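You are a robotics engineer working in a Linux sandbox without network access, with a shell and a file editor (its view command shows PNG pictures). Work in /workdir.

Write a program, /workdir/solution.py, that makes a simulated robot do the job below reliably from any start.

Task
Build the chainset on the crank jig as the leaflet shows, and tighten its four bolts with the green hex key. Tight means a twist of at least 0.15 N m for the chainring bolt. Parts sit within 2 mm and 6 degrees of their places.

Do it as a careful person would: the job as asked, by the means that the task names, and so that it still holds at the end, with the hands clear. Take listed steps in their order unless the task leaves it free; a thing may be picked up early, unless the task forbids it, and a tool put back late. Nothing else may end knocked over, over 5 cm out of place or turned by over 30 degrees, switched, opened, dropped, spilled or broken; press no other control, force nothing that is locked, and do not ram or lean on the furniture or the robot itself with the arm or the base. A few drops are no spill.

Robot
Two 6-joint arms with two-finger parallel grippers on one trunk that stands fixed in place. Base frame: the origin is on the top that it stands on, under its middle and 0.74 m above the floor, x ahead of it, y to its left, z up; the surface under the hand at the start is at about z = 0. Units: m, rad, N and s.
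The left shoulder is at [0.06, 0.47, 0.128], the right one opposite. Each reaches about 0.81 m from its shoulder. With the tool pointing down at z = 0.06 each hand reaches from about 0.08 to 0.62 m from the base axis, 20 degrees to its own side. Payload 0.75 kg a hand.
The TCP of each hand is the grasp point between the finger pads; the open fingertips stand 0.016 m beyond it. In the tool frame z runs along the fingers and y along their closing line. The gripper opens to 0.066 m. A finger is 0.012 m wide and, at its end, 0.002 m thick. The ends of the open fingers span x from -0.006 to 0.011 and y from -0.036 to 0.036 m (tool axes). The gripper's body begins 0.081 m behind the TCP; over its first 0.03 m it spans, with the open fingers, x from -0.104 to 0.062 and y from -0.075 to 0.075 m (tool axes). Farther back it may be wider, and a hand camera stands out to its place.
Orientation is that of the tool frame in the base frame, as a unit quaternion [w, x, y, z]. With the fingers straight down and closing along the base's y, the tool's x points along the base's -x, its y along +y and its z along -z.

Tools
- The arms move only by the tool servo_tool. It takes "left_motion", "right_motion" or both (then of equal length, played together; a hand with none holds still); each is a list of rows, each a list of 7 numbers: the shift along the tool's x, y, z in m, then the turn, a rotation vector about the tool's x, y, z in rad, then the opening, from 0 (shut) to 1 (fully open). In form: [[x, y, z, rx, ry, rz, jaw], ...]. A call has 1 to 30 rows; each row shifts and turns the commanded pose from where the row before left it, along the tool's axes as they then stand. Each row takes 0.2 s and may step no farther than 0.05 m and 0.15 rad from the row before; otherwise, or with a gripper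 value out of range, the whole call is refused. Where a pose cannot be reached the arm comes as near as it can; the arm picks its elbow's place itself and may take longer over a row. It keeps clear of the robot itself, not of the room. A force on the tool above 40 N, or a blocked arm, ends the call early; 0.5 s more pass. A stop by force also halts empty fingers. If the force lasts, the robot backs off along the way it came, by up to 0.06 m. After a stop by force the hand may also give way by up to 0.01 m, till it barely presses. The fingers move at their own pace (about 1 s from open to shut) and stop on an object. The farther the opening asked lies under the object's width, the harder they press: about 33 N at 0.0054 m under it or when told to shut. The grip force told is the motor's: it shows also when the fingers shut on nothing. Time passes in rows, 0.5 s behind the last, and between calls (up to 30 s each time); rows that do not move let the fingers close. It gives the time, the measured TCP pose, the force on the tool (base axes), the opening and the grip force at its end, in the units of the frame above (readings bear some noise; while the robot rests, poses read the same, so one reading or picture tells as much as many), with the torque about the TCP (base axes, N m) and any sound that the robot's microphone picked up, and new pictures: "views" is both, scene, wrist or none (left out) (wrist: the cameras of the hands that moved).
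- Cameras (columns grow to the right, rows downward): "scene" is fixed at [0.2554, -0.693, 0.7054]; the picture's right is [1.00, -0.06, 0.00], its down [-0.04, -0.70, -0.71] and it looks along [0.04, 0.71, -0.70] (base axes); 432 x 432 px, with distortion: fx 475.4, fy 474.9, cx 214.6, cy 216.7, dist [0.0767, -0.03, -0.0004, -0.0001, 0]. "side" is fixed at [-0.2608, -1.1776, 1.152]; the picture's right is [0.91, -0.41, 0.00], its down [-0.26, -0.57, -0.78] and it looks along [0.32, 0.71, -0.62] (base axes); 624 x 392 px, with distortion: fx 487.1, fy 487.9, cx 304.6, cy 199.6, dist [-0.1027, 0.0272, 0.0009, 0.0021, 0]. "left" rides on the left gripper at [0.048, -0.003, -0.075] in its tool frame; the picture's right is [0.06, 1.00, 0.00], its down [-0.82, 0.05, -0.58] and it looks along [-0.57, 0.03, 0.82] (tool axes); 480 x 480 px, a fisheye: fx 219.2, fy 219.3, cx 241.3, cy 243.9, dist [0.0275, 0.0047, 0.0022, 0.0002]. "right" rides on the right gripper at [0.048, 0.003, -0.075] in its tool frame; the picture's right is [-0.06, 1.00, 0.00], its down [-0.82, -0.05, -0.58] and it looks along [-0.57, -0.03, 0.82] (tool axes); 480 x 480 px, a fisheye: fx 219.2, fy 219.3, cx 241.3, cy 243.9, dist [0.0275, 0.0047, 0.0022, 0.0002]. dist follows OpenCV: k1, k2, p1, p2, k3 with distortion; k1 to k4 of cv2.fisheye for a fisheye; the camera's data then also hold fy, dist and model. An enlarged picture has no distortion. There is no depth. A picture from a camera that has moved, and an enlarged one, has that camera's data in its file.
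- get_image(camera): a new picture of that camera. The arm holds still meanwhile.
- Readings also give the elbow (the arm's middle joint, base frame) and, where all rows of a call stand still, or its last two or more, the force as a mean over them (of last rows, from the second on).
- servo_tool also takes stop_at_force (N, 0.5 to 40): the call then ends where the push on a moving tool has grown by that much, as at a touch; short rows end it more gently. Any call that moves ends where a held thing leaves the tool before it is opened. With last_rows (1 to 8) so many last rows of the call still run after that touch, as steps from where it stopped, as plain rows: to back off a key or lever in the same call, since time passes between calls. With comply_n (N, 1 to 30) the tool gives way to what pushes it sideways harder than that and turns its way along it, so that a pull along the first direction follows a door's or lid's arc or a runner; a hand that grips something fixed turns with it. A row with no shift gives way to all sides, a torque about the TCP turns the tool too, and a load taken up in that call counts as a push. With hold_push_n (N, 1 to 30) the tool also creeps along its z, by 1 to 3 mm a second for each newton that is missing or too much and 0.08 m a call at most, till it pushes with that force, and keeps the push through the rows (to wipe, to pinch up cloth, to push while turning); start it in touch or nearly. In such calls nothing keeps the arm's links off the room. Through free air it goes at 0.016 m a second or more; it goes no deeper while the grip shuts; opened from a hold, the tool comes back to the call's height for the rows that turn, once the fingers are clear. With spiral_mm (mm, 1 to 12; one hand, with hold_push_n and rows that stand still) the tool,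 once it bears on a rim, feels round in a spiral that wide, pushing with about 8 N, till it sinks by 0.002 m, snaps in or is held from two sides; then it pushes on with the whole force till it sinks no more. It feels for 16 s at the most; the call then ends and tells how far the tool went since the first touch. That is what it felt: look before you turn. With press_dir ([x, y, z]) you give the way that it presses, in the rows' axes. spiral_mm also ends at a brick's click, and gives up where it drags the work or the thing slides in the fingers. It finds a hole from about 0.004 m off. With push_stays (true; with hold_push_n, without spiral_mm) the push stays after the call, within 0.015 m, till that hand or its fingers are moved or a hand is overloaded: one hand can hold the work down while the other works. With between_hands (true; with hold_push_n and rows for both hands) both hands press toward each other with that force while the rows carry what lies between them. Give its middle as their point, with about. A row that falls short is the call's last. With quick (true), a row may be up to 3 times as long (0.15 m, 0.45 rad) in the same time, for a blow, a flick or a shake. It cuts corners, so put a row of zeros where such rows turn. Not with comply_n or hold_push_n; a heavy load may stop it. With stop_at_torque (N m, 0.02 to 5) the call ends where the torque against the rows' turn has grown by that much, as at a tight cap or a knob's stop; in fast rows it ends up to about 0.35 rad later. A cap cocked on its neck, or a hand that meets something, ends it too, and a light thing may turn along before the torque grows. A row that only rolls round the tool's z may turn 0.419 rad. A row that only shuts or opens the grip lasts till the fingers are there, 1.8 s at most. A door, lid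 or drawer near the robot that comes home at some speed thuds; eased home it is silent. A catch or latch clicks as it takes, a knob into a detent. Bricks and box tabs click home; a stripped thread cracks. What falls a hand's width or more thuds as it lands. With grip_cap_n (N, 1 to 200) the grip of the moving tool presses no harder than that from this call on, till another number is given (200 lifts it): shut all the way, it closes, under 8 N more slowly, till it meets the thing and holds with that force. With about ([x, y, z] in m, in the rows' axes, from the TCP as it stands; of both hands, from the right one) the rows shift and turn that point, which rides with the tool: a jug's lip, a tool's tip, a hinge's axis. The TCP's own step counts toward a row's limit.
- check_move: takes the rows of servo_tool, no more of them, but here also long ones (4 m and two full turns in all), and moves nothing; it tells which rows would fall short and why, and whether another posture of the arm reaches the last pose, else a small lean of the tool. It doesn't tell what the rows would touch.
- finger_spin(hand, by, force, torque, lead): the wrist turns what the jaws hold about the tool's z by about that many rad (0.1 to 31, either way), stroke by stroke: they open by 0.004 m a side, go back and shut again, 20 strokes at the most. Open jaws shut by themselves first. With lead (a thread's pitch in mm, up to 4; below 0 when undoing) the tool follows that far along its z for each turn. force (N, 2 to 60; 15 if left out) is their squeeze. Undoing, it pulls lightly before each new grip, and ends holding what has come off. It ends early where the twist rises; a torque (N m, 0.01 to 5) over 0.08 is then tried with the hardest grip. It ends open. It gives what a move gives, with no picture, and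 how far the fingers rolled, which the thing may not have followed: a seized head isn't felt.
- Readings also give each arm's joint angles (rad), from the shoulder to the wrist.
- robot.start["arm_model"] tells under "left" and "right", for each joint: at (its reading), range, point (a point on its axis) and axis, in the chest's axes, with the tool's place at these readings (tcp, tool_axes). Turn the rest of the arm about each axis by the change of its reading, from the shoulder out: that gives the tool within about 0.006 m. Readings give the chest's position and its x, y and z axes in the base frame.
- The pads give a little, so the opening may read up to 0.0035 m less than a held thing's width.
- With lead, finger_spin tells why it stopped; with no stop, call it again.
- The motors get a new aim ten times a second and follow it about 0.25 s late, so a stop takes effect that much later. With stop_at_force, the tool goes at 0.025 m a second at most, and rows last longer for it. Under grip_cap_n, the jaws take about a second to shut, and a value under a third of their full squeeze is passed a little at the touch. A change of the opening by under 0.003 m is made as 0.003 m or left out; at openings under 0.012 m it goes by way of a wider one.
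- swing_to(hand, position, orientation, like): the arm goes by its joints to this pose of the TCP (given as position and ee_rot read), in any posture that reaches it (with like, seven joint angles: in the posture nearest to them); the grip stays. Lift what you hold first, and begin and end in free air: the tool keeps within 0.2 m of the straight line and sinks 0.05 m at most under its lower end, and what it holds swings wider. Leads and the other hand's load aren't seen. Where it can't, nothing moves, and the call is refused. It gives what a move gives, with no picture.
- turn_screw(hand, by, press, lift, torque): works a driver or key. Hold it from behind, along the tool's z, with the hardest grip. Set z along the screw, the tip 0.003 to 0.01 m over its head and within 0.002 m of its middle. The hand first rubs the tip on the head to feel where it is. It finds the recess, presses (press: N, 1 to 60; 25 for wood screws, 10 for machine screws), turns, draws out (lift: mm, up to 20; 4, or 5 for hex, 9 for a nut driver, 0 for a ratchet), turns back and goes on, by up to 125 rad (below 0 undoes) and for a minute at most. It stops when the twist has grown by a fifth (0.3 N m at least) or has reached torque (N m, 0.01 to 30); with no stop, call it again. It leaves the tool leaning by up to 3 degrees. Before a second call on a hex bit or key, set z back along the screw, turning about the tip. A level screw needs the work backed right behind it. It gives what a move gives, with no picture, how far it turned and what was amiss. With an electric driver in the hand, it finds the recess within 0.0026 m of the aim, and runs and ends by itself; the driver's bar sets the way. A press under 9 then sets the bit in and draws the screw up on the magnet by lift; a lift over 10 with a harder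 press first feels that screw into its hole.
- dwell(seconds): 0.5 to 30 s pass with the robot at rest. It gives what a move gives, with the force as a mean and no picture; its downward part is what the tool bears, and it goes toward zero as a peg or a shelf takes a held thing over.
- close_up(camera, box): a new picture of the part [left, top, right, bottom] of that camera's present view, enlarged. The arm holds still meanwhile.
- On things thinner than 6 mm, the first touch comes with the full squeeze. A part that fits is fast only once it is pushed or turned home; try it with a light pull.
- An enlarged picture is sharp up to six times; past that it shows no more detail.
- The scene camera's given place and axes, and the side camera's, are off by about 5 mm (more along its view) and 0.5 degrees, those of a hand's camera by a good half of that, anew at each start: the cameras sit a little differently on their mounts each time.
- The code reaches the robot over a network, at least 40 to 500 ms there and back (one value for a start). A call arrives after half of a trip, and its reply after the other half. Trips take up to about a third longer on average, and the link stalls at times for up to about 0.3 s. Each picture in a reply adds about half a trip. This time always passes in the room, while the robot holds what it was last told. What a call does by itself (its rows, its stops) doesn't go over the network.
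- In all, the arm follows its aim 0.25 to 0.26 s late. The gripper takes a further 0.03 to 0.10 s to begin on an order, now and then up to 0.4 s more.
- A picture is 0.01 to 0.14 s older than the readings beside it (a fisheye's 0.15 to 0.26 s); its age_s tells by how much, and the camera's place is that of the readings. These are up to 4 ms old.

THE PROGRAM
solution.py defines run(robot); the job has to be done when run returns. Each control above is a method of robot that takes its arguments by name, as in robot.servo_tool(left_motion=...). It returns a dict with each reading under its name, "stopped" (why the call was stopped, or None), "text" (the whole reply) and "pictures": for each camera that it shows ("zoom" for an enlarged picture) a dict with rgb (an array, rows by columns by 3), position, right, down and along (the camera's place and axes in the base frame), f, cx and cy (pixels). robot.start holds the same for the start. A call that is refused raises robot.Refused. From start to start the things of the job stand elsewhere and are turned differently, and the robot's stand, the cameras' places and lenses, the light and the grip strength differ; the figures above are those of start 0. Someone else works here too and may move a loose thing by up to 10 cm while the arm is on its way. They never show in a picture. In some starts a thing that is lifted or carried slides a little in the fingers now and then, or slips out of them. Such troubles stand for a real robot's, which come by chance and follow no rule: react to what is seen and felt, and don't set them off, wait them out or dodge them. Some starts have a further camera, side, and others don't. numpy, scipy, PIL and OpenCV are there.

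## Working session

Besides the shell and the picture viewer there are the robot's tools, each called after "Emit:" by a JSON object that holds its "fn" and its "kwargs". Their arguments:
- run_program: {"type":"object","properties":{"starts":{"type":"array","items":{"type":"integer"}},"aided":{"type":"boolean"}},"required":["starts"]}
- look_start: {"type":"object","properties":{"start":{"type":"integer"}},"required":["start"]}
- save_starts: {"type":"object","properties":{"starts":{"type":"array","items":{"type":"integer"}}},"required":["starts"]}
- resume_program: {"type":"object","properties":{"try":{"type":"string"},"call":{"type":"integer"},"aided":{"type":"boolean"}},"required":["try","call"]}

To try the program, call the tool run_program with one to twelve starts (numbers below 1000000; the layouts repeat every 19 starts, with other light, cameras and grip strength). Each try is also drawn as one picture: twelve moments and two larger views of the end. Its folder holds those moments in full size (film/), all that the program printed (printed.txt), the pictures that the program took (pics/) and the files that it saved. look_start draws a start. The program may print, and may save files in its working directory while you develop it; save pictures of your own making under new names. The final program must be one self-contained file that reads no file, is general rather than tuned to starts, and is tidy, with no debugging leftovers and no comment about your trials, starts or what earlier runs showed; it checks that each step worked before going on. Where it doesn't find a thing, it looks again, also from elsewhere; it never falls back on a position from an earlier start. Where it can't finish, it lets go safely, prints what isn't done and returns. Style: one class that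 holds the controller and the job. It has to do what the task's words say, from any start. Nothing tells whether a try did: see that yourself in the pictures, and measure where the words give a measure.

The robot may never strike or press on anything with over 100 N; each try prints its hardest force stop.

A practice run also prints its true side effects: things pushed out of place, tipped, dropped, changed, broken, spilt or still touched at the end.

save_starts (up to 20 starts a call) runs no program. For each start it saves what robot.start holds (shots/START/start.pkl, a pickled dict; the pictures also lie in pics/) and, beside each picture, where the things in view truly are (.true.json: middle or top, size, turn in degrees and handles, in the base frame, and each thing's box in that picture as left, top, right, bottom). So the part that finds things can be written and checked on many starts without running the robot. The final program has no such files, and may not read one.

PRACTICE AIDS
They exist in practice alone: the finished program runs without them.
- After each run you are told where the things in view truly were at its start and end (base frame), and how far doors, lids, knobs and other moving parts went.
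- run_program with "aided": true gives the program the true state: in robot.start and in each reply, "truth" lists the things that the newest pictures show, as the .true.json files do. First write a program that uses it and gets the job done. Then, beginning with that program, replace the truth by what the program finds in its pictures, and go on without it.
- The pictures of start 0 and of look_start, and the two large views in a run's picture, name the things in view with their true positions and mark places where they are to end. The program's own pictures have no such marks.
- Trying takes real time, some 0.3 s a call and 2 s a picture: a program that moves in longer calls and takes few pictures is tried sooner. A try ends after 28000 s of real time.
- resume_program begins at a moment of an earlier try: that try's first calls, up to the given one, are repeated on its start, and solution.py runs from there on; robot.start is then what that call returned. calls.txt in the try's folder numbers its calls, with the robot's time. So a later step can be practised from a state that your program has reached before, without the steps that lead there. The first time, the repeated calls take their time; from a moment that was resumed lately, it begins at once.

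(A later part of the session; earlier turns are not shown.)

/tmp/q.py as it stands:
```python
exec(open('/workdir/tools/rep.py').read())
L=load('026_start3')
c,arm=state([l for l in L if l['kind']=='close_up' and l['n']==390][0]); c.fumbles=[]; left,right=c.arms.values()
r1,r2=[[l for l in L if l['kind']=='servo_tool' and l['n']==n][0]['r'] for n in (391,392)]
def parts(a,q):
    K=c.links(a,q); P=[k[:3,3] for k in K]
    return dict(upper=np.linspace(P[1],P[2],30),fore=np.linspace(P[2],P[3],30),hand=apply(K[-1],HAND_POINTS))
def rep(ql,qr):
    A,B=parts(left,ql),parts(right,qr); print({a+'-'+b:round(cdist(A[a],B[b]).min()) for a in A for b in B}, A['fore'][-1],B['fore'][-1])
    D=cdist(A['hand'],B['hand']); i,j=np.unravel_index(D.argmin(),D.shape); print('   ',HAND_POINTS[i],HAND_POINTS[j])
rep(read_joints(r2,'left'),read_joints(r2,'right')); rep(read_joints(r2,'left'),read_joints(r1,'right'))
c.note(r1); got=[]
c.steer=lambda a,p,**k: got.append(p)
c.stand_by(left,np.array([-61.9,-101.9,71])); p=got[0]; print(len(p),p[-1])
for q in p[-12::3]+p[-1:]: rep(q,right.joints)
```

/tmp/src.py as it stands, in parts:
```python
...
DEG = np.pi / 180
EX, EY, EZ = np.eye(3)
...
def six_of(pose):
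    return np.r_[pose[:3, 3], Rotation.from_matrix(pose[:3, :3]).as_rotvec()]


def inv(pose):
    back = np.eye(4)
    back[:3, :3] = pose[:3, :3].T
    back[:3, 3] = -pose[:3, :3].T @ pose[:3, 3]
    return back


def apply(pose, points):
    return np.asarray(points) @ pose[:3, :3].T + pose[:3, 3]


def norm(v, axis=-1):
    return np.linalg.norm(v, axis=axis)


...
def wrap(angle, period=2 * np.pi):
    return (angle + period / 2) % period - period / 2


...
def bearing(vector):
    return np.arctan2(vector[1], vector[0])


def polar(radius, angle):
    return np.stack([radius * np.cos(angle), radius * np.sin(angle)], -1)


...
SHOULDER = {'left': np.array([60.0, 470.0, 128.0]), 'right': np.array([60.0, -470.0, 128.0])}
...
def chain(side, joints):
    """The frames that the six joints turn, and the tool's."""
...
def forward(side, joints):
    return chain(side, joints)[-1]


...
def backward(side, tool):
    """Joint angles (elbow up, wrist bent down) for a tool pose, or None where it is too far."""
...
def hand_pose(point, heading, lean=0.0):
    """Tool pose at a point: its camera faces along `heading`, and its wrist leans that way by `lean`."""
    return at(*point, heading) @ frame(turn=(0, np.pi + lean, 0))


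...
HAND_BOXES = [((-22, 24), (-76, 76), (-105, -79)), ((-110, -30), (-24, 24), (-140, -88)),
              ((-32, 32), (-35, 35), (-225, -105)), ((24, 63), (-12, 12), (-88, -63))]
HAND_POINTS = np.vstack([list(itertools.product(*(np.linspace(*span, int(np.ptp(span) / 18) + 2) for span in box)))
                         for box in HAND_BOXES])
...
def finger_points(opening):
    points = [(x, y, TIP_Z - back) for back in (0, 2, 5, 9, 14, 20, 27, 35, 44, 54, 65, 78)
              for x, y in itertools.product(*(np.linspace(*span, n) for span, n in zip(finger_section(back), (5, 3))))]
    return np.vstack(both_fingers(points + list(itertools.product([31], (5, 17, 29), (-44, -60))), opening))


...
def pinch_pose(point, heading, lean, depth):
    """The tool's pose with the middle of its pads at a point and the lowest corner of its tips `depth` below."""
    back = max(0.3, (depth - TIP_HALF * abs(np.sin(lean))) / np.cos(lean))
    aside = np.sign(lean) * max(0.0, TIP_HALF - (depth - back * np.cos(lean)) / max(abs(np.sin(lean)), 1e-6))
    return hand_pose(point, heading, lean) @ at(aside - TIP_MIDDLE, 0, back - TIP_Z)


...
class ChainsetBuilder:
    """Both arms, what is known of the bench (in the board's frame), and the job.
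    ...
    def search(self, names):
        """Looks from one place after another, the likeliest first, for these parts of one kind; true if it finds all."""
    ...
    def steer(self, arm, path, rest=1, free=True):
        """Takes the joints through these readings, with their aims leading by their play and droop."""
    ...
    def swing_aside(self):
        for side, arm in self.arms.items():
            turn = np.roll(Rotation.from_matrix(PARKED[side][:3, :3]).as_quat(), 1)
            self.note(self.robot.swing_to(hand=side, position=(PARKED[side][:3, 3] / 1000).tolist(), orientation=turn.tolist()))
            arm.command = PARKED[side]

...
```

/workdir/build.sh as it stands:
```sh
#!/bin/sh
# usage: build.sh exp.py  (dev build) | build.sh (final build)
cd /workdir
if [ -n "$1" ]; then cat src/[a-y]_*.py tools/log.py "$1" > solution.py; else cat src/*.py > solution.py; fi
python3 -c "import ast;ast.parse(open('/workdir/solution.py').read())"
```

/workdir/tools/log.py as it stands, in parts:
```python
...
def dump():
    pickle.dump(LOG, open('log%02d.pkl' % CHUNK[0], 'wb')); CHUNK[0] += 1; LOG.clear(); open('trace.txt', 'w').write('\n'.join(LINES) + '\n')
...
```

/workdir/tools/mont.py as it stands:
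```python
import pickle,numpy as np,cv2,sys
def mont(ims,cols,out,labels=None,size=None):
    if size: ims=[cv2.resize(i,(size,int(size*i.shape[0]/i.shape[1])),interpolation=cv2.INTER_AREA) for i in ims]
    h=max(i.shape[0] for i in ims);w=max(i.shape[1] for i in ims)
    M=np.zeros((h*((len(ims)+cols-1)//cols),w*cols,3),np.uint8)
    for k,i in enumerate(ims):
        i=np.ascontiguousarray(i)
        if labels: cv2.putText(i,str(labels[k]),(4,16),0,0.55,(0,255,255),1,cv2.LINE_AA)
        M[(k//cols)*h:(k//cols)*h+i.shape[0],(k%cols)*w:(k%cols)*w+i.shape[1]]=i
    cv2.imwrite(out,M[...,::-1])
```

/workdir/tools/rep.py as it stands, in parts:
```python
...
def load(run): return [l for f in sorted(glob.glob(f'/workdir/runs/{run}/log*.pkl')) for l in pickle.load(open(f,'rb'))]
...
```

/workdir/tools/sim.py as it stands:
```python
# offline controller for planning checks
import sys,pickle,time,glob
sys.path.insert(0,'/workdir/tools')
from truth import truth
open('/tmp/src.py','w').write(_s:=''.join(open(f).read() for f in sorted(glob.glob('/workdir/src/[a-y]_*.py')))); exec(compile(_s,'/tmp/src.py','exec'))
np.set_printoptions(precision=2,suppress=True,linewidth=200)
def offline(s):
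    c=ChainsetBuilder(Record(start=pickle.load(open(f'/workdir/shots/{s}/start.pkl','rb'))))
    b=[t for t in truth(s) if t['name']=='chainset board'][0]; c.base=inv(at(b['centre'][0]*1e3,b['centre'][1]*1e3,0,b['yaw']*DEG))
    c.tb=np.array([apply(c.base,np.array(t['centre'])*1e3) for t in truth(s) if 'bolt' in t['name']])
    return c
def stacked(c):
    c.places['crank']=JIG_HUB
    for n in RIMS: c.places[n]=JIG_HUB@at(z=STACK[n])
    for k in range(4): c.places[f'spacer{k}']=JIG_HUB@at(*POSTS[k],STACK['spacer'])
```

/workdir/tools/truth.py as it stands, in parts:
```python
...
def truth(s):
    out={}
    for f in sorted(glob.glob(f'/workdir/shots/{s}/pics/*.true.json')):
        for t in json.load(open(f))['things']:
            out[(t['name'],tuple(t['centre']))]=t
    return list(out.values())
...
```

Emit:
{"fn": "run_program", "kwargs": {"starts": [14,10,4], "aided": true}}

```text
start 14: the program ran to its end; ended at 100 s after 902 calls; force stops 0; side effects: none; picture: runs/027_start14/film.png
truly, at the start (base frame, m): crank arm middle [0.456, 0.016, 0.037], turned -89.0 degrees; chain guard middle [0.422, 0.277, 0.028], turned -89.0 degrees; big chainring middle [0.435, -0.213, 0.026], turned -89.0 degrees; small chainring middle [0.257, 0.234, 0.026], turned -89.0 degrees; chainring spacer middle [0.298, -0.185, 0.023], turned -89.0 degrees; chainring spacer middle [0.298, -0.221, 0.023], turned -89.0 degrees; chainring spacer middle [0.299, -0.257, 0.023], turned -89.0 degrees; chainring spacer middle [0.299, -0.293, 0.023], turned -89.0 degrees; chainring bolt middle [0.327, 0.126, 0.018], turned -157.0 degrees; chainring bolt middle [0.156, -0.384, 0.006], turned 70.0 degrees; chainring bolt middle [0.354, 0.003, 0.018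], turned -148.0 degrees; chainring bolt middle [0.336, -0.199, 0.018], turned 105.0 degrees; chainset board middle [0.356, 0.011, 0.024], turned -89.0 degrees; crank jig middle [0.282, -0.03, 0.032], turned -89.0 degrees; hex key middle [0.352, -0.334, 0.064], turned 1.0 degrees; chainset leaflet middle [0.642, 0.006, 0.133], turned -89.0 degrees
truly, at the end (base frame, m): crank arm middle [0.456, 0.016, 0.037], turned -89.0 degrees; chain guard middle [0.422, 0.277, 0.028], turned -89.0 degrees; big chainring middle [0.435, -0.213, 0.026], turned -89.0 degrees; small chainring middle [0.257, 0.234, 0.026], turned -89.0 degrees; chainring spacer middle [0.298, -0.185, 0.023], turned -89.0 degrees; chainring spacer middle [0.298, -0.221, 0.023], turned -89.0 degrees; chainring spacer middle [0.299, -0.257, 0.023], turned -89.0 degrees; chainring spacer middle [0.299, -0.293, 0.023], turned -89.0 degrees; chainring bolt middle [0.327, 0.126, 0.018], turned -157.0 degrees; chainring bolt middle [0.156, -0.384, 0.006], turned 70.0 degrees; chainring bolt middle [0.354, 0.003, 0.018], turned -148.0 degrees; chainring bolt middle [0.336, -0.199, 0.018], turned 105.0 degrees; hex key middle [0.352, -0.334, 0.064], turned 1.0 degrees; scrap tray middle [0.458, -0.698, 0.013], turned -89.0 degrees; crank jig middle [0.282, -0.03, 0.032], turned -89.0 degrees; chainset board middle [0.356, 0.011, 0.024], turned -89.0 degrees
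['stopped', 'text', 'every row is in reach', 'truth', 'pictures']
right hand would fall short: row 1 (row 1: the arm would meet the robot's body; short by 0.011 m and 0.07 rad; no clear posture reaches the last pose from here; it does with the tool turned by [-0.035, 0.227, -0.122] rad about the base axes)
right hand would fall short: row 1 (row 1: the arm would meet the robot's body; short by 0.02 m and 0.052 rad; no clear posture reaches the last pose from here)
right hand would fall short: row 1 (row 1: the arm would meet the robot's body; short by 0.057 m and 0.401 rad; no clear posture reaches the last pose from here)
every row is in reach
right hand would fall short: row 1 (row 1: joint 6 at its end (1 is at the shoulder); short by 0.064 m and 1.257 rad; another posture of the arm reaches the last pose)
real 119 cpu 2 mishaps 0

start 10: the program ran to its end; ended at 62 s after 902 calls; force stops 0; side effects: none; picture: runs/027_start10/film.png
truly, at the start (base frame, m): crank arm middle [0.401, 0.035, 0.037], turned -93.0 degrees; chain guard middle [0.386, 0.298, 0.028], turned -93.0 degrees; big chainring middle [0.364, -0.192, 0.026], turned -93.0 degrees; small chainring middle [0.218, 0.267, 0.026], turned -93.0 degrees; chainring spacer middle [0.228, -0.154, 0.023], turned -93.0 degrees; chainring spacer middle [0.226, -0.19, 0.023], turned -93.0 degrees; chainring spacer middle [0.224, -0.226, 0.023], turned -93.0 degrees; chainring spacer middle [0.222, -0.262, 0.023], turned -93.0 degrees; chainring bolt middle [0.114, -0.337, 0.007], turned 72.0 degrees; chainring bolt middle [0.043, -0.32, 0.006], turned -129.0 degrees; chainring bolt middle [0.297, -0.085, 0.018], turned 102.0 degrees; chainring bolt middle [0.298, -0.048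, 0.018], turned 131.0 degrees; hex key middle [0.272, -0.307, 0.064], turned -3.0 degrees; crank jig middle [0.224, 0.001, 0.032], turned -93.0 degrees; chainset board middle [0.301, 0.037, 0.024], turned -93.0 degrees; chainset leaflet middle [0.58, -0.017, 0.133], turned -94.0 degrees
truly, at the end (base frame, m): crank arm middle [0.401, 0.035, 0.037], turned -93.0 degrees; chain guard middle [0.386, 0.298, 0.028], turned -93.0 degrees; big chainring middle [0.364, -0.192, 0.026], turned -93.0 degrees; small chainring middle [0.218, 0.267, 0.026], turned -93.0 degrees; chainring spacer middle [0.228, -0.154, 0.023], turned -93.0 degrees; chainring spacer middle [0.226, -0.19, 0.023], turned -93.0 degrees; chainring spacer middle [0.224, -0.226, 0.023], turned -93.0 degrees; chainring spacer middle [0.222, -0.262, 0.023], turned -93.0 degrees; chainring bolt middle [0.114, -0.337, 0.007], turned 72.0 degrees; chainring bolt middle [0.043, -0.32, 0.006], turned -129.0 degrees; chainring bolt middle [0.297, -0.085, 0.018], turned 102.0 degrees; chainring bolt middle [0.298, -0.048, 0.018], turned 131.0 degrees; hex key middle [0.272, -0.307, 0.064], turned -3.0 degrees; scrap tray middle [0.352, -0.677, 0.013], turned -93.0 degrees; chainset board middle [0.301, 0.037, 0.024], turned -93.0 degrees; rusty bearing middle [0.331, -0.781, 0.024], turned 87.0 degrees
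['stopped', 'text', 'every row is in reach', 'truth', 'pictures']
every row is in reach
right hand would fall short: row 1 (row 1: the arm would meet the robot's body; short by 0.048 m and 0.244 rad; no clear posture reaches the last pose from here)
every row is in reach
right hand would fall short: row 1 (row 1: the arm would meet the robot's body; short by 0.116 m and 0.768 rad; no clear posture reaches the last pose from here)
right hand would fall short: row 1 (row 1: the arm would meet the robot's body; short by 0.069 m and 0.576 rad; no clear posture reaches the last pose from here)
real 102 cpu 2 mishaps 0

start 4: the program ran to its end; ended at 294 s after 902 calls; force stops 0; side effects: none; picture: runs/027_start4/film.png
truly, at the start (base frame, m): crank arm middle [0.454, -0.022, 0.037], turned -95.0 degrees; chain guard middle [0.445, 0.241, 0.028], turned -95.0 degrees; big chainring middle [0.411, -0.248, 0.026], turned -95.0 degrees; small chainring middle [0.276, 0.214, 0.026], turned -95.0 degrees; chainring spacer middle [0.276, -0.207, 0.023], turned -95.0 degrees; chainring spacer middle [0.274, -0.243, 0.023], turned -95.0 degrees; chainring spacer middle [0.271, -0.279, 0.023], turned -95.0 degrees; chainring spacer middle [0.268, -0.315, 0.023], turned -95.0 degrees; chainring bolt middle [0.183, -0.237, 0.018], turned 174.0 degrees; chainring bolt middle [0.276, -0.401, 0.007], turned -52.0 degrees; chainring bolt middle [0.234, -0.325, 0.018], turned 87.0 degrees; chainring bolt middle [0.323, -0.402, 0.007], turned 63.0 degrees; hex key middle [0.316, -0.361, 0.064], turned -5.0 degrees; crank jig middle [0.276, -0.052, 0.032], turned -95.0 degrees; chainset board middle [0.354, -0.018, 0.024], turned -95.0 degrees; chainset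 leaflet middle [0.636, -0.034, 0.133], turned -93.0 degrees
truly, at the end (base frame, m): crank arm middle [0.454, -0.022, 0.037], turned -95.0 degrees; chain guard middle [0.445, 0.241, 0.028], turned -95.0 degrees; big chainring middle [0.411, -0.248, 0.026], turned -95.0 degrees; small chainring middle [0.276, 0.214, 0.026], turned -95.0 degrees; chainring spacer middle [0.276, -0.207, 0.023], turned -95.0 degrees; chainring spacer middle [0.274, -0.243, 0.023], turned -95.0 degrees; chainring spacer middle [0.271, -0.279, 0.023], turned -95.0 degrees; chainring spacer middle [0.268, -0.315, 0.023], turned -95.0 degrees; chainring bolt middle [0.183, -0.237, 0.018], turned 174.0 degrees; chainring bolt middle [0.276, -0.401, 0.007], turned -52.0 degrees; chainring bolt middle [0.234, -0.325, 0.018], turned 87.0 degrees; chainring bolt middle [0.323, -0.402, 0.007], turned 63.0 degrees; hex key middle [0.316, -0.361, 0.064], turned -5.0 degrees; scrap tray middle [0.387, -0.733, 0.013], turned -95.0 degrees; crank jig middle [0.276, -0.052, 0.032], turned -95.0 degrees; chainset board middle [0.354, -0.018, 0.024], turned -95.0 degrees
['stopped', 'text', 'every row is in reach', 'truth', 'pictures']
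every row is in reach
every row is in reach
right hand would fall short: row 1 (row 1: the arm would meet the robot's body; short by 0.035 m and 0.384 rad; no clear posture reaches the last pose from here)
right hand would fall short: row 1 (row 1: the arm can't take that pose from this posture; short by 0.123 m and 0.593 rad; no clear posture reaches the last pose from here; it does with the tool turned by [0.0, 0.0, -0.262] rad about the base axes)
right hand would fall short: row 1 (row 1: joint 6 at its end (1 is at the shoulder); short by 0.105 m and 0.925 rad; another posture of the arm reaches the last pose)
real 205 cpu 2 mishaps 0
```

```bash
cd /workdir; export OMP_NUM_THREADS=1; cat > /tmp/pr.py <<'E'
exec(open('/workdir/tools/rep.py').read())
import collections,re
P=[p for f in glob.glob('runs/027*/probe.pkl') for p in pickle.load(open(f,'rb'))]
lab=lambda t:'ok' if 'every row' in t else re.search(r'row 1: ([^;]*);',t)[1][:30]+('|other' if 'another posture' in t else '|none')
P=[(t,q,lab(x)) for t,q,x in P]
D=[(t,q,l=='ok') for t,q,l in P if l=='ok' or l.startswith('the arm would meet') and l.endswith('none')]
Y=np.array([d[2] for d in D]); Q=np.array([d[1] for d in D]); K=np.array([chain('right',q) for q in Q])
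E
cat /tmp/pr.py - > /tmp/q.py <<'E'
print(collections.Counter(p[2] for p in P))
from scipy.optimize import minimize
def seg(P,a,b):
    d=b-a; t=np.clip(np.einsum('npi,ni->np',P-a[:,None],d)/np.sum(d*d,1)[:,None],0,1); return norm(P-a[:,None]-t[...,None]*d[:,None])
def ap(T,p): return np.einsum('nij,pj->npi',T[:,:3,:3],np.atleast_2d(p))+T[:,None,:3,3]
boxes=[np.array(list(itertools.product(*(np.linspace(*s,int(np.ptp(s)/18)+2) for s in b)))) for b in HAND_BOXES]+[finger_points(26)]
F={}
for k,b in enumerate(boxes):
    W=ap(K[:,6],b)
    F['col',k]=seg(W,ap(K[:,0],(0,0,-128))[:,0],ap(K[:,0],(0,0,0))[:,0]).min(1)
    F['up',k]=seg(W,K[:,1,:3,3],ap(K[:,1],(0,0,300))[:,0]).min(1)
    F['fore',k]=seg(W,K[:,2,:3,3],ap(K[:,2],(240,0,0))[:,0]).min(1)
for k,f in F.items(): print(k,'ok pct',np.percentile(f[Y],[0,.3,1,3]),'bad below ok-min',(f[~Y]<f[Y].min()).sum(),'/',(~Y).sum())
for r in (50,60,70,80,90):
    m=np.min([F[a,k] for a in ('col','up') for k in range(5)],0); print(r,'missed bad',((m>r)&~Y).sum(),'lost ok',((m<=r)&Y).sum(),'/',Y.sum())
bad=np.flatnonzero((m>70)&~Y)
for i in bad[:14]: print(Q[i],(K[i,6,:3,3]-SHOULDER['right']*[1,1,0]).round(),min(F,key=lambda k:F[k][i]+50*(k[0]=='fore')),m[i].round())
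E
python3 /tmp/q.py
```

```text
Counter({'ok': 1813, "the arm would meet the robot's|none": 524, 'joint 6 at its end (1 is at th|other': 267, 'joint 6 at its end (1 is at th|none': 37, "the arm would meet the robot's|other": 21, 'joint 5 at its end (1 is at th|other': 12, 'joint 4 at its end (1 is at th|other': 11, "the arm can't take that pose f|other": 10, "the arm can't take that pose f|none": 4, 'joint 4 at its end (1 is at th|none': 1})
('col', 0) ok pct [62.43 74.63 82.91 92.74] bad below ok-min 164 / 524
('up', 0) ok pct [62.39 72.69 80.75 90.95] bad below ok-min 163 / 524
('fore', 0) ok pct [37.72 41.16 46.63 56.58] bad below ok-min 0 / 524
('col', 1) ok pct [35.41 62.68 74.88 95.08] bad below ok-min 30 / 524
('up', 1) ok pct [35.41 59.83 74.48 94.52] bad below ok-min 29 / 524
('fore', 1) ok pct [ 4.04 18.86 33.74 44.37] bad below ok-min 0 / 524
('col', 2) ok pct [ 73.95  81.8   87.14 104.41] bad below ok-min 84 / 524
('up', 2) ok pct [ 73.95  81.25  86.7  103.11] bad below ok-min 85 / 524
('fore', 2) ok pct [6.28 6.58 6.94 8.42] bad below ok-min 2 / 524
('col', 3) ok pct [ 36.59  67.77  76.38 100.58] bad below ok-min 6 / 524
('up', 3) ok pct [ 36.59  67.77  76.82 100.73] bad below ok-min 6 / 524
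('fore', 3) ok pct [62.58 77.87 85.74 91.42] bad below ok-min 0 / 524
('col', 4) ok pct [59.29 75.98 83.02 94.23] bad below ok-min 57 / 524
('up', 4) ok pct [59.29 74.51 83.02 94.23] bad below ok-min 34 / 524
('fore', 4) ok pct [ 86.11  87.24  91.22 101.42] bad below ok-min 0 / 524
50 missed bad 378 lost ok 5 / 1813
60 missed bad 305 lost ok 9 / 1813
70 missed bad 227 lost ok 25 / 1813
80 missed bad 152 lost ok 67 / 1813
90 missed bad 80 lost ok 140 / 1813
[ 0.36 -0.12  2.49  0.33  1.36 -2.76] [ 99. 105.  61.] ('fore', 2) 114.0
[ 0.17 -0.52  2.63  0.01  1.03  1.48] [157.  29.  64.] ('fore', 2) 85.0
[ 1.39 -0.3   2.65  0.15  1.21  0.25] [ -9. 105.  41.] ('fore', 2) 74.0
[-0.33 -0.06  2.54 -0.23  1.14  2.84] [119. -85.  21.] ('fore', 2) 92.0
[-1.23 -0.38  2.62  0.47  1.31 -2.44] [120. -77.  76.] ('fore', 2) 76.0
[ 0.48 -0.37  2.75  0.35  0.58  2.12] [156. 124.  20.] ('fore', 2) 85.0
[-1.39  0.2   2.89  1.67  1.57  1.62] [ 223. -116.  110.] ('up', 1) 76.0
[ 0.03 -0.25  2.59  0.3   1.26  0.43] [112.  60.  51.] ('fore', 2) 90.0
[-0.56 -0.45  2.65 -0.12  0.94  1.63] [ 130. -104.   48.] ('fore', 2) 90.0
[-0.1  -0.06  2.64 -0.75  1.08  2.57] [ 129. -134.   28.] ('fore', 2) 104.0
[ 0.75 -0.4   2.69 -0.36  0.96 -1.08] [147.  59.  38.] ('fore', 2) 82.0
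[ 0.24 -0.68  2.71  0.12  1.03  2.2 ] [133.  54.  68.] ('fore', 2) 75.0
[-0.68 -0.41  2.59 -0.29  1.12 -0.93] [  89. -136.   63.] ('fore', 2) 90.0
[ 0.78 -0.52  2.65  0.33  1.09  1.21] [ 63. 142.  67.] ('fore', 2) 78.0
```

```bash
cd /workdir; export OMP_NUM_THREADS=1; cat /tmp/pr.py - > /tmp/q.py <<'E'
from scipy.optimize import minimize
def ap(T,p): return np.einsum('nij,pj->npi',T[:,:3,:3],np.atleast_2d(p))+T[:,None,:3,3]
PTS=np.vstack([HAND_POINTS,finger_points(26)[::3]])
def loc(k): return np.einsum('nji,npj->npi',K[:,k,:3,:3],ap(K[:,6],PTS)-K[:,k,None,:3,3])
W0,W1=loc(0),loc(1); r=norm(W0[...,:2]); z=W0[...,2]+128
for a in range(0,240,15):
    m=np.where((z>=a)&(z<a+15),r,999).min(1); print(a,np.sort(m[Y])[[0,2,5,10,20]])
def box(W,lo,hi): d=np.maximum(lo-W,W-hi); return norm(np.maximum(d,0))+np.minimum(d.max(-1),0)
RZ=np.dstack([r,z])
def feats(p): return np.array([box(RZ,np.array([-99,-99]),p[2*k:2*k+2]).min(1) for k in range(3)]+[(np.where(W1[...,2]>0,norm(W1[...,:2]),norm(W1))).min(1)-p[6]])
def loss(p): d=feats(p).min(0); return np.sum(np.log(1+np.exp(np.clip(-d*np.where(Y,1,-1)/4,-30,4))))
p=minimize(loss,np.array([110,35,90,90,85,160,60.]),method='Powell',options=dict(maxfev=500)).x; print(p); f=feats(p); d=f.min(0)
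for m in (-10,-5,0,5,10,15,20,30): print(m,'missed bad',((d>m)&~Y).sum(),'lost ok',((d<=m)&Y).sum())
print(np.bincount(f.argmin(0)[~Y]))
for i in np.flatnonzero((d>10)&~Y)[:16]: print(Q[i],(K[i,6,:3,3]-SHOULDER['right']*[1,1,0]).round(),f[:,i].round())
E
time python3 /tmp/q.py
```

```text
0 [125.27 133.19 136.35 145.52 161.07]
15 [117.96 125.64 132.85 136.7  143.1 ]
30 [117.86 123.97 129.16 132.92 139.61]
45 [114.3  117.12 123.94 128.58 133.53]
60 [ 86.16  95.15 106.   115.82 125.18]
75 [ 80.99  86.16  89.68  95.97 106.1 ]
90 [67.99 75.09 75.7  82.08 86.9 ]
105 [59.61 63.11 71.34 75.64 80.07]
120 [36.7  58.42 69.64 72.6  76.71]
135 [33.   36.82 59.48 72.81 77.45]
150 [18.1  36.94 55.38 65.33 73.77]
165 [16.74 28.54 50.74 53.43 62.33]
180 [15.93 20.82 37.6  47.84 52.26]
195 [ 3.23 20.46 35.64 44.43 46.86]
210 [ 7.49  9.38 20.18 32.87 42.83]
225 [ 1.99  3.09 20.36 31.07 38.33]
[142.06  62.74 121.48  77.73  46.56 167.6   35.11]
-10 missed bad 180 lost ok 21
-5 missed bad 119 lost ok 41
0 missed bad 64 lost ok 75
5 missed bad 29 lost ok 119
10 missed bad 11 lost ok 181
15 missed bad 3 lost ok 250
20 missed bad 1 lost ok 353
30 missed bad 1 lost ok 516
[362 112  46   4]
[ 0.64 -0.3   2.65 -0.1   0.83 -1.05] [150.  92.  23.] [11. 19. 53. 65.]
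[ 0.32 -0.75  2.66  0.22  1.18  1.81] [116.  81.  95.] [16. 10. 12. 35.]
[ 0.83 -0.63  2.6   0.01  1.17  1.55] [ 99. 110.  89.] [11. 13. 25. 47.]
[ 0.77 -0.3   2.65 -0.06  0.82 -1.08] [133. 118.  23.] [11. 20. 54. 66.]
[-0.66 -0.29  2.65  0.36  0.88 -2.06] [167. -60.  28.] [16. 19. 54. 66.]
[ 1.42  0.66  1.64  0.96  2.14 -0.92] [-89. 327. 126.] [181. 197. 269. 204.]
[ 1.75 -0.74  2.6  -0.    1.28 -1.27] [-23. 127. 104.] [25. 10. 15. 38.]
[-0.91 -0.21  2.65  0.79  1.18 -2.43] [188. -28.  62.] [19. 23. 53. 65.]
[-0.93 -0.09  2.51  0.42  1.2  -2.63] [151. -74.  41.] [11. 28. 70. 81.]
[ 0.3  -0.3   2.62  0.32  0.97  0.93] [140.  97.  36.] [11. 28. 49. 61.]
[ 1.55 -0.63  2.6   0.06  1.16  1.9 ] [ -7. 151.  90.] [11. 16. 25. 47.]
real	2m49.283s
user	2m36.197s
sys	0m11.112s
```

```bash
cd /workdir; export OMP_NUM_THREADS=1; python3 - <<'E'
exec(open('/workdir/tools/rep.py').read())
o=[(round(norm(np.array(t['centre'][:2])*1e3-SHOULDER['right'][:2])),s,round(t['centre'][2]*1e3),round(bearing(np.array(t['centre'][:2])*1e3-SHOULDER['right'][:2])/DEG)) for s in range(19) for t in truth(s) if 'bolt' in t['name']]
print(sorted(o)[:14])
E
cat > exp.py <<'E'
def body(robot):
    c = ChainsetBuilder(robot); c.swing_aside(); out = []
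    arm = c.arms['right']
    for az in (0.73, 1.68, 0.0):
      for heading in range(0, 360, 30):
        pre = hand_pose(np.r_[SHOULDER['right'][:2] + polar(300, 0.5), 260], 0.5 + np.clip(wrap(heading * DEG), -2.6, 2.6))
        q = backward('right', pre); c.steer(arm, list(np.linspace(arm.joints, q, 30)))
        for lean in (-45, -30, -15, 0, 15, 30, 45):
          for jaw in (0.3,) if az != 0.73 else (0.3, 0.9):
            lo, hi, why = 70, 262, ''
            for _ in range(6):
                r = (lo + hi) / 2
                tool = pinch_pose(np.r_[SHOULDER['right'][:2] + polar(r, az), 6.5], az + heading * DEG, lean * DEG, 5)
                step = six_of(inv(arm.command) @ tool)
                t = robot.robot.check_move(right_motion=[(step * np.repeat([0.001, 1], 3)).tolist() + [jaw]])['text']
                if 'every row' in t: hi = r
                else: lo = r; why = t
            out.append((az, heading, lean, jaw, hi, why))
    pickle.dump(out, open('probe2.pkl', 'wb'))
E
./build.sh exp.py
```

```text
[(129, 14, 6, 42), (144, 10, 7, 68), (151, 10, 6, 96), (152, 17, 7, 48), (160, 2, 18, 49), (184, 3, 18, 37), (198, 12, 18, 54), (205, 1, 18, 41), (205, 8, 18, 43), (209, 2, 6, 77), (217, 16, 18, 41), (222, 13, 18, 64), (224, 5, 18, 66), (226, 4, 18, 40)]
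```

Emit:
{"fn": "run_program", "kwargs": {"starts": [14], "aided": true}}

```text
start 14: the program ran to its end; ended at 505 s after 2090 calls; force stops 0; side effects: none; picture: runs/028_start14/film.png
truly, at the start (base frame, m): crank arm middle [0.456, 0.016, 0.037], turned -89.0 degrees; chain guard middle [0.422, 0.277, 0.028], turned -89.0 degrees; big chainring middle [0.435, -0.213, 0.026], turned -89.0 degrees; small chainring middle [0.257, 0.234, 0.026], turned -89.0 degrees; chainring spacer middle [0.298, -0.185, 0.023], turned -89.0 degrees; chainring spacer middle [0.298, -0.221, 0.023], turned -89.0 degrees; chainring spacer middle [0.299, -0.257, 0.023], turned -89.0 degrees; chainring spacer middle [0.299, -0.293, 0.023], turned -89.0 degrees; chainring bolt middle [0.327, 0.126, 0.018], turned -157.0 degrees; chainring bolt middle [0.156, -0.384, 0.006], turned 70.0 degrees; chainring bolt middle [0.354, 0.003, 0.018], turned -148.0 degrees; chainring bolt middle [0.336, -0.199, 0.018], turned 105.0 degrees; chainset board middle [0.356, 0.011, 0.024], turned -89.0 degrees; crank jig middle [0.282, -0.03, 0.032], turned -89.0 degrees; hex key middle [0.352, -0.334, 0.064], turned 1.0 degrees; chainset leaflet middle [0.642, 0.006, 0.133], turned -89.0 degrees
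truly, at the end (base frame, m): crank arm middle [0.456, 0.016, 0.037], turned -89.0 degrees; chain guard middle [0.422, 0.277, 0.028], turned -89.0 degrees; big chainring middle [0.435, -0.213, 0.026], turned -89.0 degrees; small chainring middle [0.257, 0.234, 0.026], turned -89.0 degrees; chainring spacer middle [0.298, -0.185, 0.023], turned -89.0 degrees; chainring spacer middle [0.298, -0.221, 0.023], turned -89.0 degrees; chainring spacer middle [0.299, -0.257, 0.023], turned -89.0 degrees; chainring spacer middle [0.299, -0.293, 0.023], turned -89.0 degrees; chainring bolt middle [0.327, 0.126, 0.018], turned -157.0 degrees; chainring bolt middle [0.156, -0.384, 0.006], turned 70.0 degrees; chainring bolt middle [0.354, 0.003, 0.018], turned -148.0 degrees; chainring bolt middle [0.336, -0.199, 0.018], turned 105.0 degrees; hex key middle [0.352, -0.334, 0.064], turned 1.0 degrees; crank jig middle [0.282, -0.03, 0.032], turned -89.0 degrees; chainset board middle [0.356, 0.011, 0.024], turned -89.0 degrees
real 394 cpu 4 mishaps 0
```

```bash
cd /workdir; python3 - <<'E'
import pickle
P=pickle.load(open('runs/028_start14/probe2.pkl','rb'))
for h in range(0,360,30):
    print('%3d'%h,' | '.join(' '.join('%3d%s'%(p[4],' ' if 'body' in p[5] else '*') for p in P if p[:2]==(az,h) and p[3]==j) for az,j in ((.73,.3),(.73,.9),(1.68,.3),(0,.3))))
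E
```

```text
  0 250* 217  196  133  118  109  100  | 250* 217  196  133  118  109  100  | 262* 211  190  157  115  112  109  | 262* 208  184  136  118  109  103 
 30 226  199  184  154  133  121  118  | 226  199  184  154  133  121  118  | 223  196  175  160  145  130  130  | 223  202  181  154  136  124  118 
 60 217  211  190  181  169  151  142  | 217  211  190  181  169  151  142  | 199  196  190  175  166  160  151  | 220  202  178  172  166  154  142 
 90 178  178  178  178  178  175  172  | 178  178  178  178  178  175  172  | 166  166  169  172  181  181  181  | 187  184  172  172  169  175  172 
120 151  160  175  184  202  211  211  | 151  160  175  184  202  211  211  | 133  142  160  175  193  208  223  | 154  160  166  175  184  208  217 
150 127  136  148  169  208  232  238  | 127  136  148  169  208  232  238  | 115  115  130  148  223  250  262  | 130  136  151  166  181  244  247 
180 262* 262* 262* 262* 262* 262  262  | 262* 262* 262* 262* 262* 262  262  | 262* 262* 262* 262* 262* 262  262  | 262* 262* 262* 262* 262* 262* 262*
210 118  124  136  160  217  247  247  | 118  124  136  160  217  247  247  | 127  130  145  163  196  241  262  | 121  127  142  160  187  259  262 
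240 145  154  169  184  190  214  220  | 145  154  169  184  190  214  220  | 148  157  166  172  190  196  199  | 145  154  166  175  178  205  223 
270 169  175  178  178  178  175  175  | 169  175  178  178  178  175  175  | 175  175  178  166  166  160  160  | 166  169  169  169  172  184  184 
300 211  208  187  181  169  157  148  | 211  208  187  181  169  157  148  | 214  199  181  163  148  133  124  | 211  196  178  169  163  157  148 
330 229  199  175  160  142  130  121  | 229  199  175  160  142  130  121  | 208  193  172  139  121  112  109  | 220  193  175  160  145  133  127 
```

```bash
cd /workdir; export OMP_NUM_THREADS=1; cat /tmp/pr.py - > /tmp/q.py <<'E'
from scipy.optimize import least_squares
B=[p for p in pickle.load(open('runs/028_start14/probe2.pkl','rb')) if p[3]==.3 and 'body' in p[5] and p[4]<260]
TB=[pinch_pose(np.r_[SHOULDER['right'][:2]+polar(p[4]-1.5,p[0]),6.5],p[0]+p[1]*DEG,p[2]*DEG,5) for p in B]
KB=np.array([chain('right',backward('right',t)) for t in TB]); KK=np.vstack([K,KB]); n=len(K)
M0=np.array([inv(k[0])@k[6] for k in KK]); U=np.array([(inv(k[0])@k[1])[:3,2] for k in KK])
def unpack(p):
    S=np.array([(p[0],p[1],p[2],p[3]),(p[0],-p[1],p[2],p[3]),(p[4],0,p[5],p[6]),(p[7],0,p[8],p[9]),(0,0,p[10],p[11]),(p[12],0,p[13],p[14]),(p[18],p[19],p[20],p[21]),(p[18],-p[19],p[20],p[21])]); return S
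def gaps(p):
    S=unpack(p); W=np.einsum('nij,pj->npi',M0[:,:3,:3],S[:,:3])+M0[:,None,:3,3]
    r=norm(W[...,:2]); z=W[...,2]
    col=np.hypot(np.maximum(r-p[15]*np.maximum(-z,0),0),np.maximum(z-p[16],0))
    t=np.clip(np.einsum('npi,ni->np',W,U),0,300); up=norm(W-t[...,None]*U[:,None])+p[17]
    return np.minimum(col,up)-S[:,3]
def res(p):
    d=gaps(p).min(1); return np.r_[np.maximum(0,2-d[:n]*np.where(Y,1,-1)),d[n:],.02*(p-p0)]
p0=np.array([0,60,-90,110,-85,-110,120,45,-75,85,-190,100,3,10,70,.25,0,30,0,30,-35,85.])
p=least_squares(res,p0,loss='soft_l1',f_scale=4,x_scale=np.where(np.abs(p0-.25)<1e-6,.01,1)).x
print(unpack(p).round(),p[15:18]); g=gaps(p); d=g.min(1); print('table resid',np.percentile(d[n:],[0,5,25,50,75,95,100]),np.bincount(g.argmin(1)[d<5]))
for m in (-15,-10,-5,0,5,10,15,20): print(m,'missed bad',((d[:n]>m)&~Y).sum(),'lost ok',((d[:n]<=m)&Y).sum())
print('near',[(b[1],b[2],round(x)) for b,x in zip(B,d[n:]) if b[4]<135 and b[0]==.73])
E
time python3 /tmp/q.py
```

```text
Traceback (most recent call last):
  File "/tmp/q.py", line 11, in <module>
    KB=np.array([chain('right',backward('right',t)) for t in TB]); KK=np.vstack([K,KB]); n=len(K)
                 ~~~~~^^^^^^^^^^^^^^^^^^^^^^^^^^^^^
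  File "/tmp/src.py", line 659, in chain
    for axis, angle, link in zip(JOINT_AXES, joints, LINKS):
                             ~~~^^^^^^^^^^^^^^^^^^^^^^^^^^^
TypeError: 'NoneType' object is not iterable

real	0m0.867s
user	0m0.646s
sys	0m0.142s
```

```bash
cd /workdir; export OMP_NUM_THREADS=1; sed -i "s/^KB=/B=[b for b,t in zip(B,TB) if backward('right',t) is not None]; TB=[t for t in TB if backward('right',t) is not None]\nKB=/" /tmp/q.py; time python3 /tmp/q.py
```

```text
[[  -2.   36.  -76.  850.]
 [  -2.  -36.  -76.  850.]
 [ -82.    0. -115.  847.]
 [  31.    0.  -83.  847.]
 [   0.    0. -190.  100.]
 [  49.    0.  114.  809.]
 [   1.   33.  -13.  845.]
 [   1.  -33.  -13.  845.]] [  -2.62 -851.02  767.83]
table resid [-6.8  -4.51 -1.9  -0.37  1.32  3.39  5.96] [128 122  68  43   0   6 247 276]
-15 missed bad 422 lost ok 0
-10 missed bad 302 lost ok 0
-5 missed bad 160 lost ok 1
0 missed bad 45 lost ok 23
5 missed bad 4 lost ok 148
10 missed bad 1 lost ok 325
15 missed bad 1 lost ok 526
20 missed bad 1 lost ok 713
near [(0, 0, -5), (0, 15, 0), (0, 30, 0), (0, 45, 0), (30, 15, -1), (30, 30, -2), (30, 45, 0), (150, -45, 2), (210, -45, -2), (210, -30, -3), (330, 30, 2), (330, 45, 2)]
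real	0m5.749s
user	0m5.140s
sys	0m0.558s
```

```bash
cd /workdir; export OMP_NUM_THREADS=1; python3 - <<'E'
s=open('/tmp/q.py').read(); exec(s[:s.index('def unpack')])
def pts(p): return np.array([(0,p[0],p[1]),(0,-p[0],p[1]),(p[2],0,p[3]),(p[4],0,p[5]),(0,p[6],p[7]),(0,-p[6],p[7])])
def gaps(p):
    W=np.einsum('nij,pj->npi',M0[:,:3,:3],pts(p))+M0[:,None,:3,3]
    return norm(W[...,:2])+p[9]*W[...,2]-p[8]
def res(p):
    d=gaps(p).min(1); return np.r_[np.maximum(0,2-d[:n]*np.where(Y,1,-1)),d[n:]*[2 if b[4]<150 else 1 for b in B],.02*(p-p0)]
p0=np.array([36,-76,-82,-115,31,-83,33,-13,110,.3])
p=least_squares(res,p0,loss='soft_l1',f_scale=4,x_scale=[1]*9+[.01]).x
print(pts(p).round(),p[8:]); g=gaps(p); d=g.min(1); print('table resid',np.percentile(d[n:],[0,5,25,50,75,95,100]),np.bincount(g.argmin(1)[d<5]))
for m in (-10,-5,0,5,10,15): print(m,'missed bad',((d[:n]>m)&~Y).sum(),'lost ok',((d[:n]<=m)&Y).sum())
print('near',[(b[1],b[2],round(x)) for b,x in zip(B,d[n:]) if b[4]<135 and b[0]==.73])
for q in ([0.74,-0.34,2.69,0.84,0.55,1.77],[-0.7,0.27,2.58,1.23,1.72,1.79],[-0.77,0.28,2.52,1.17,1.75,1.79],[0.22,-0.39,2.51,0.35,1.46,0.56]):
    W=apply(forward('right',q),pts(p))-SHOULDER['right']; print((norm(W[:,:2])+p[9]*W[:,2]-p[8]).min())
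E
```

```text
[[   0.   50.  -82.]
 [   0.  -50.  -82.]
 [ -73.    0. -140.]
 [  23.    0. -107.]
 [   0.   35.  -51.]
 [   0.  -35.  -51.]] [114.95   0.49]
table resid [-22.27 -15.55  -5.27  -0.78   3.43  10.91  23.62] [128 134  66  35 181 192]
-10 missed bad 165 lost ok 15
-5 missed bad 130 lost ok 24
0 missed bad 98 lost ok 43
5 missed bad 51 lost ok 78
10 missed bad 30 lost ok 115
15 missed bad 14 lost ok 165
near [(0, 0, -6), (0, 15, -5), (0, 30, -1), (0, 45, -2), (30, 15, -8), (30, 30, -7), (30, 45, -2), (150, -45, 4), (210, -45, -4), (210, -30, -8), (330, 30, 1), (330, 45, 1)]
29.751224705563416
14.927516951270903
28.85191348613499
12.015488674550468
```

```bash
cd /workdir; export OMP_NUM_THREADS=1; python3 - <<'E'
s=open('/tmp/q.py').read(); exec(s[:s.index('def unpack')])
def pts(p): return np.array([(0,p[0],p[1]),(0,-p[0],p[1]),(p[2],0,p[3]),(p[4],0,p[5]),(0,p[6],p[7]),(0,-p[6],p[7]),(0,0,-170)])
def gp(p,W,U):
    t=np.clip(np.einsum('npi,ni->np',W,U),0,300)
    return np.minimum(norm(W-t[...,None]*U[:,None])-p[8],norm(W-p[9]*EZ)-p[10])
def gaps(p): return gp(p,np.einsum('nij,pj->npi',M0[:,:3,:3],pts(p))+M0[:,None,:3,3],U)
def res(p):
    d=gaps(p).min(1); return np.r_[np.maximum(0,2-d[:n]*np.where(Y,1,-1)),d[n:]*[2 if b[4]<150 else 1 for b in B],.02*(p-p0)]
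p0=np.array([36,-76,-82,-115,31,-83,33,-13,80,-110,130.])
p=least_squares(res,p0,loss='soft_l1',f_scale=4).x.round()
print(pts(p).round(),p[8:]); g=gaps(p); d=g.min(1); print('table resid',np.percentile(d[n:],[0,5,25,50,75,95,100]),np.bincount(g.argmin(1)[d<5]))
for m in (-10,-5,0,5,10,15): print(m,'missed bad',((d[:n]>m)&~Y).sum(),'lost ok',((d[:n]<=m)&Y).sum())
print('near',[(b[1],b[2],round(x)) for b,x in zip(B,d[n:]) if b[4]<135 and b[0]==.73])
for q in ([0.74,-0.34,2.69,0.84,0.55,1.77],[-0.7,0.27,2.58,1.23,1.72,1.79],[-0.77,0.28,2.52,1.17,1.75,1.79],[0.22,-0.39,2.51,0.35,1.46,0.56]):
    k=chain('right',q); print(gp(p,(apply(k[6],pts(p))-SHOULDER['right'])[None],k[1][None,:3,2]).min())
E
```

```text
[[   0.   55.  -92.]
 [   0.  -55.  -92.]
 [ -85.    0. -129.]
 [  34.    0. -120.]
 [   0.   37.  -36.]
 [   0.  -37.  -36.]
 [   0.    0. -170.]] [ 82. -84. 140.]
table resid [-19.61 -14.65  -5.25  -0.18   3.71  10.22  15.59] [ 54  66  70  29 258 276]
-10 missed bad 142 lost ok 2
-5 missed bad 89 lost ok 5
0 missed bad 45 lost ok 22
5 missed bad 18 lost ok 65
10 missed bad 4 lost ok 131
15 missed bad 2 lost ok 178
near [(0, 0, -3), (0, 15, -3), (0, 30, 0), (0, 45, 1), (30, 15, -7), (30, 30, -7), (30, 45, 0), (150, -45, 4), (210, -45, -5), (210, -30, -10), (330, 30, 1), (330, 45, 3)]
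16.704655234188834
1.8514161288758828
12.934534077926315
2.2368309969375275
```

```bash
cd /workdir; export OMP_NUM_THREADS=1; python3 - <<'E'
exec(open('/workdir/tools/rep.py').read())
import collections
S=collections.defaultdict(list); big=[]
for run in sorted(glob.glob('runs/026_*')):
    L=load(run[5:]); R={l['n']:l for l in L if l['kind']=='servo_tool'}
    for l in L:
        if l['kind']=='steer':
            f=norm(R[l['n']]['r'][l['side']+'_contact_force']); by='<'.join(R[l['n']]['by'].split('<')[3:5]); S[l['free']].append(f)
            if f>17: big.append((run[14:],l['n'],by,l['free'],round(f),round(l['q'][2],1)))
for k,v in S.items(): print(k,len(v),np.percentile(v,[50,90,99,99.8,100]))
print(len(big),big[:40])
E
```

```text
True 3561 [ 2.92  6.19  9.98 17.87 35.24]
False 1041 [ 4.54  8.   10.99 12.11 15.79]
8 [('1', 577, 'sink<pinch', True, 18, np.float64(1.9)), ('16', 482, 'sink<pinch', True, 20, np.float64(2.6)), ('16', 483, 'sink<pinch', True, 22, np.float64(2.6)), ('2', 483, 'slide<pinch', True, 21, np.float64(2.7)), ('2', 484, 'settle<pinch', True, 23, np.float64(2.7)), ('2', 485, 'settle<pinch', True, 25, np.float64(2.7)), ('2', 486, 'settle<pinch', True, 35, np.float64(2.7)), ('2', 487, 'settle<pinch', True, 35, np.float64(2.7))]
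```

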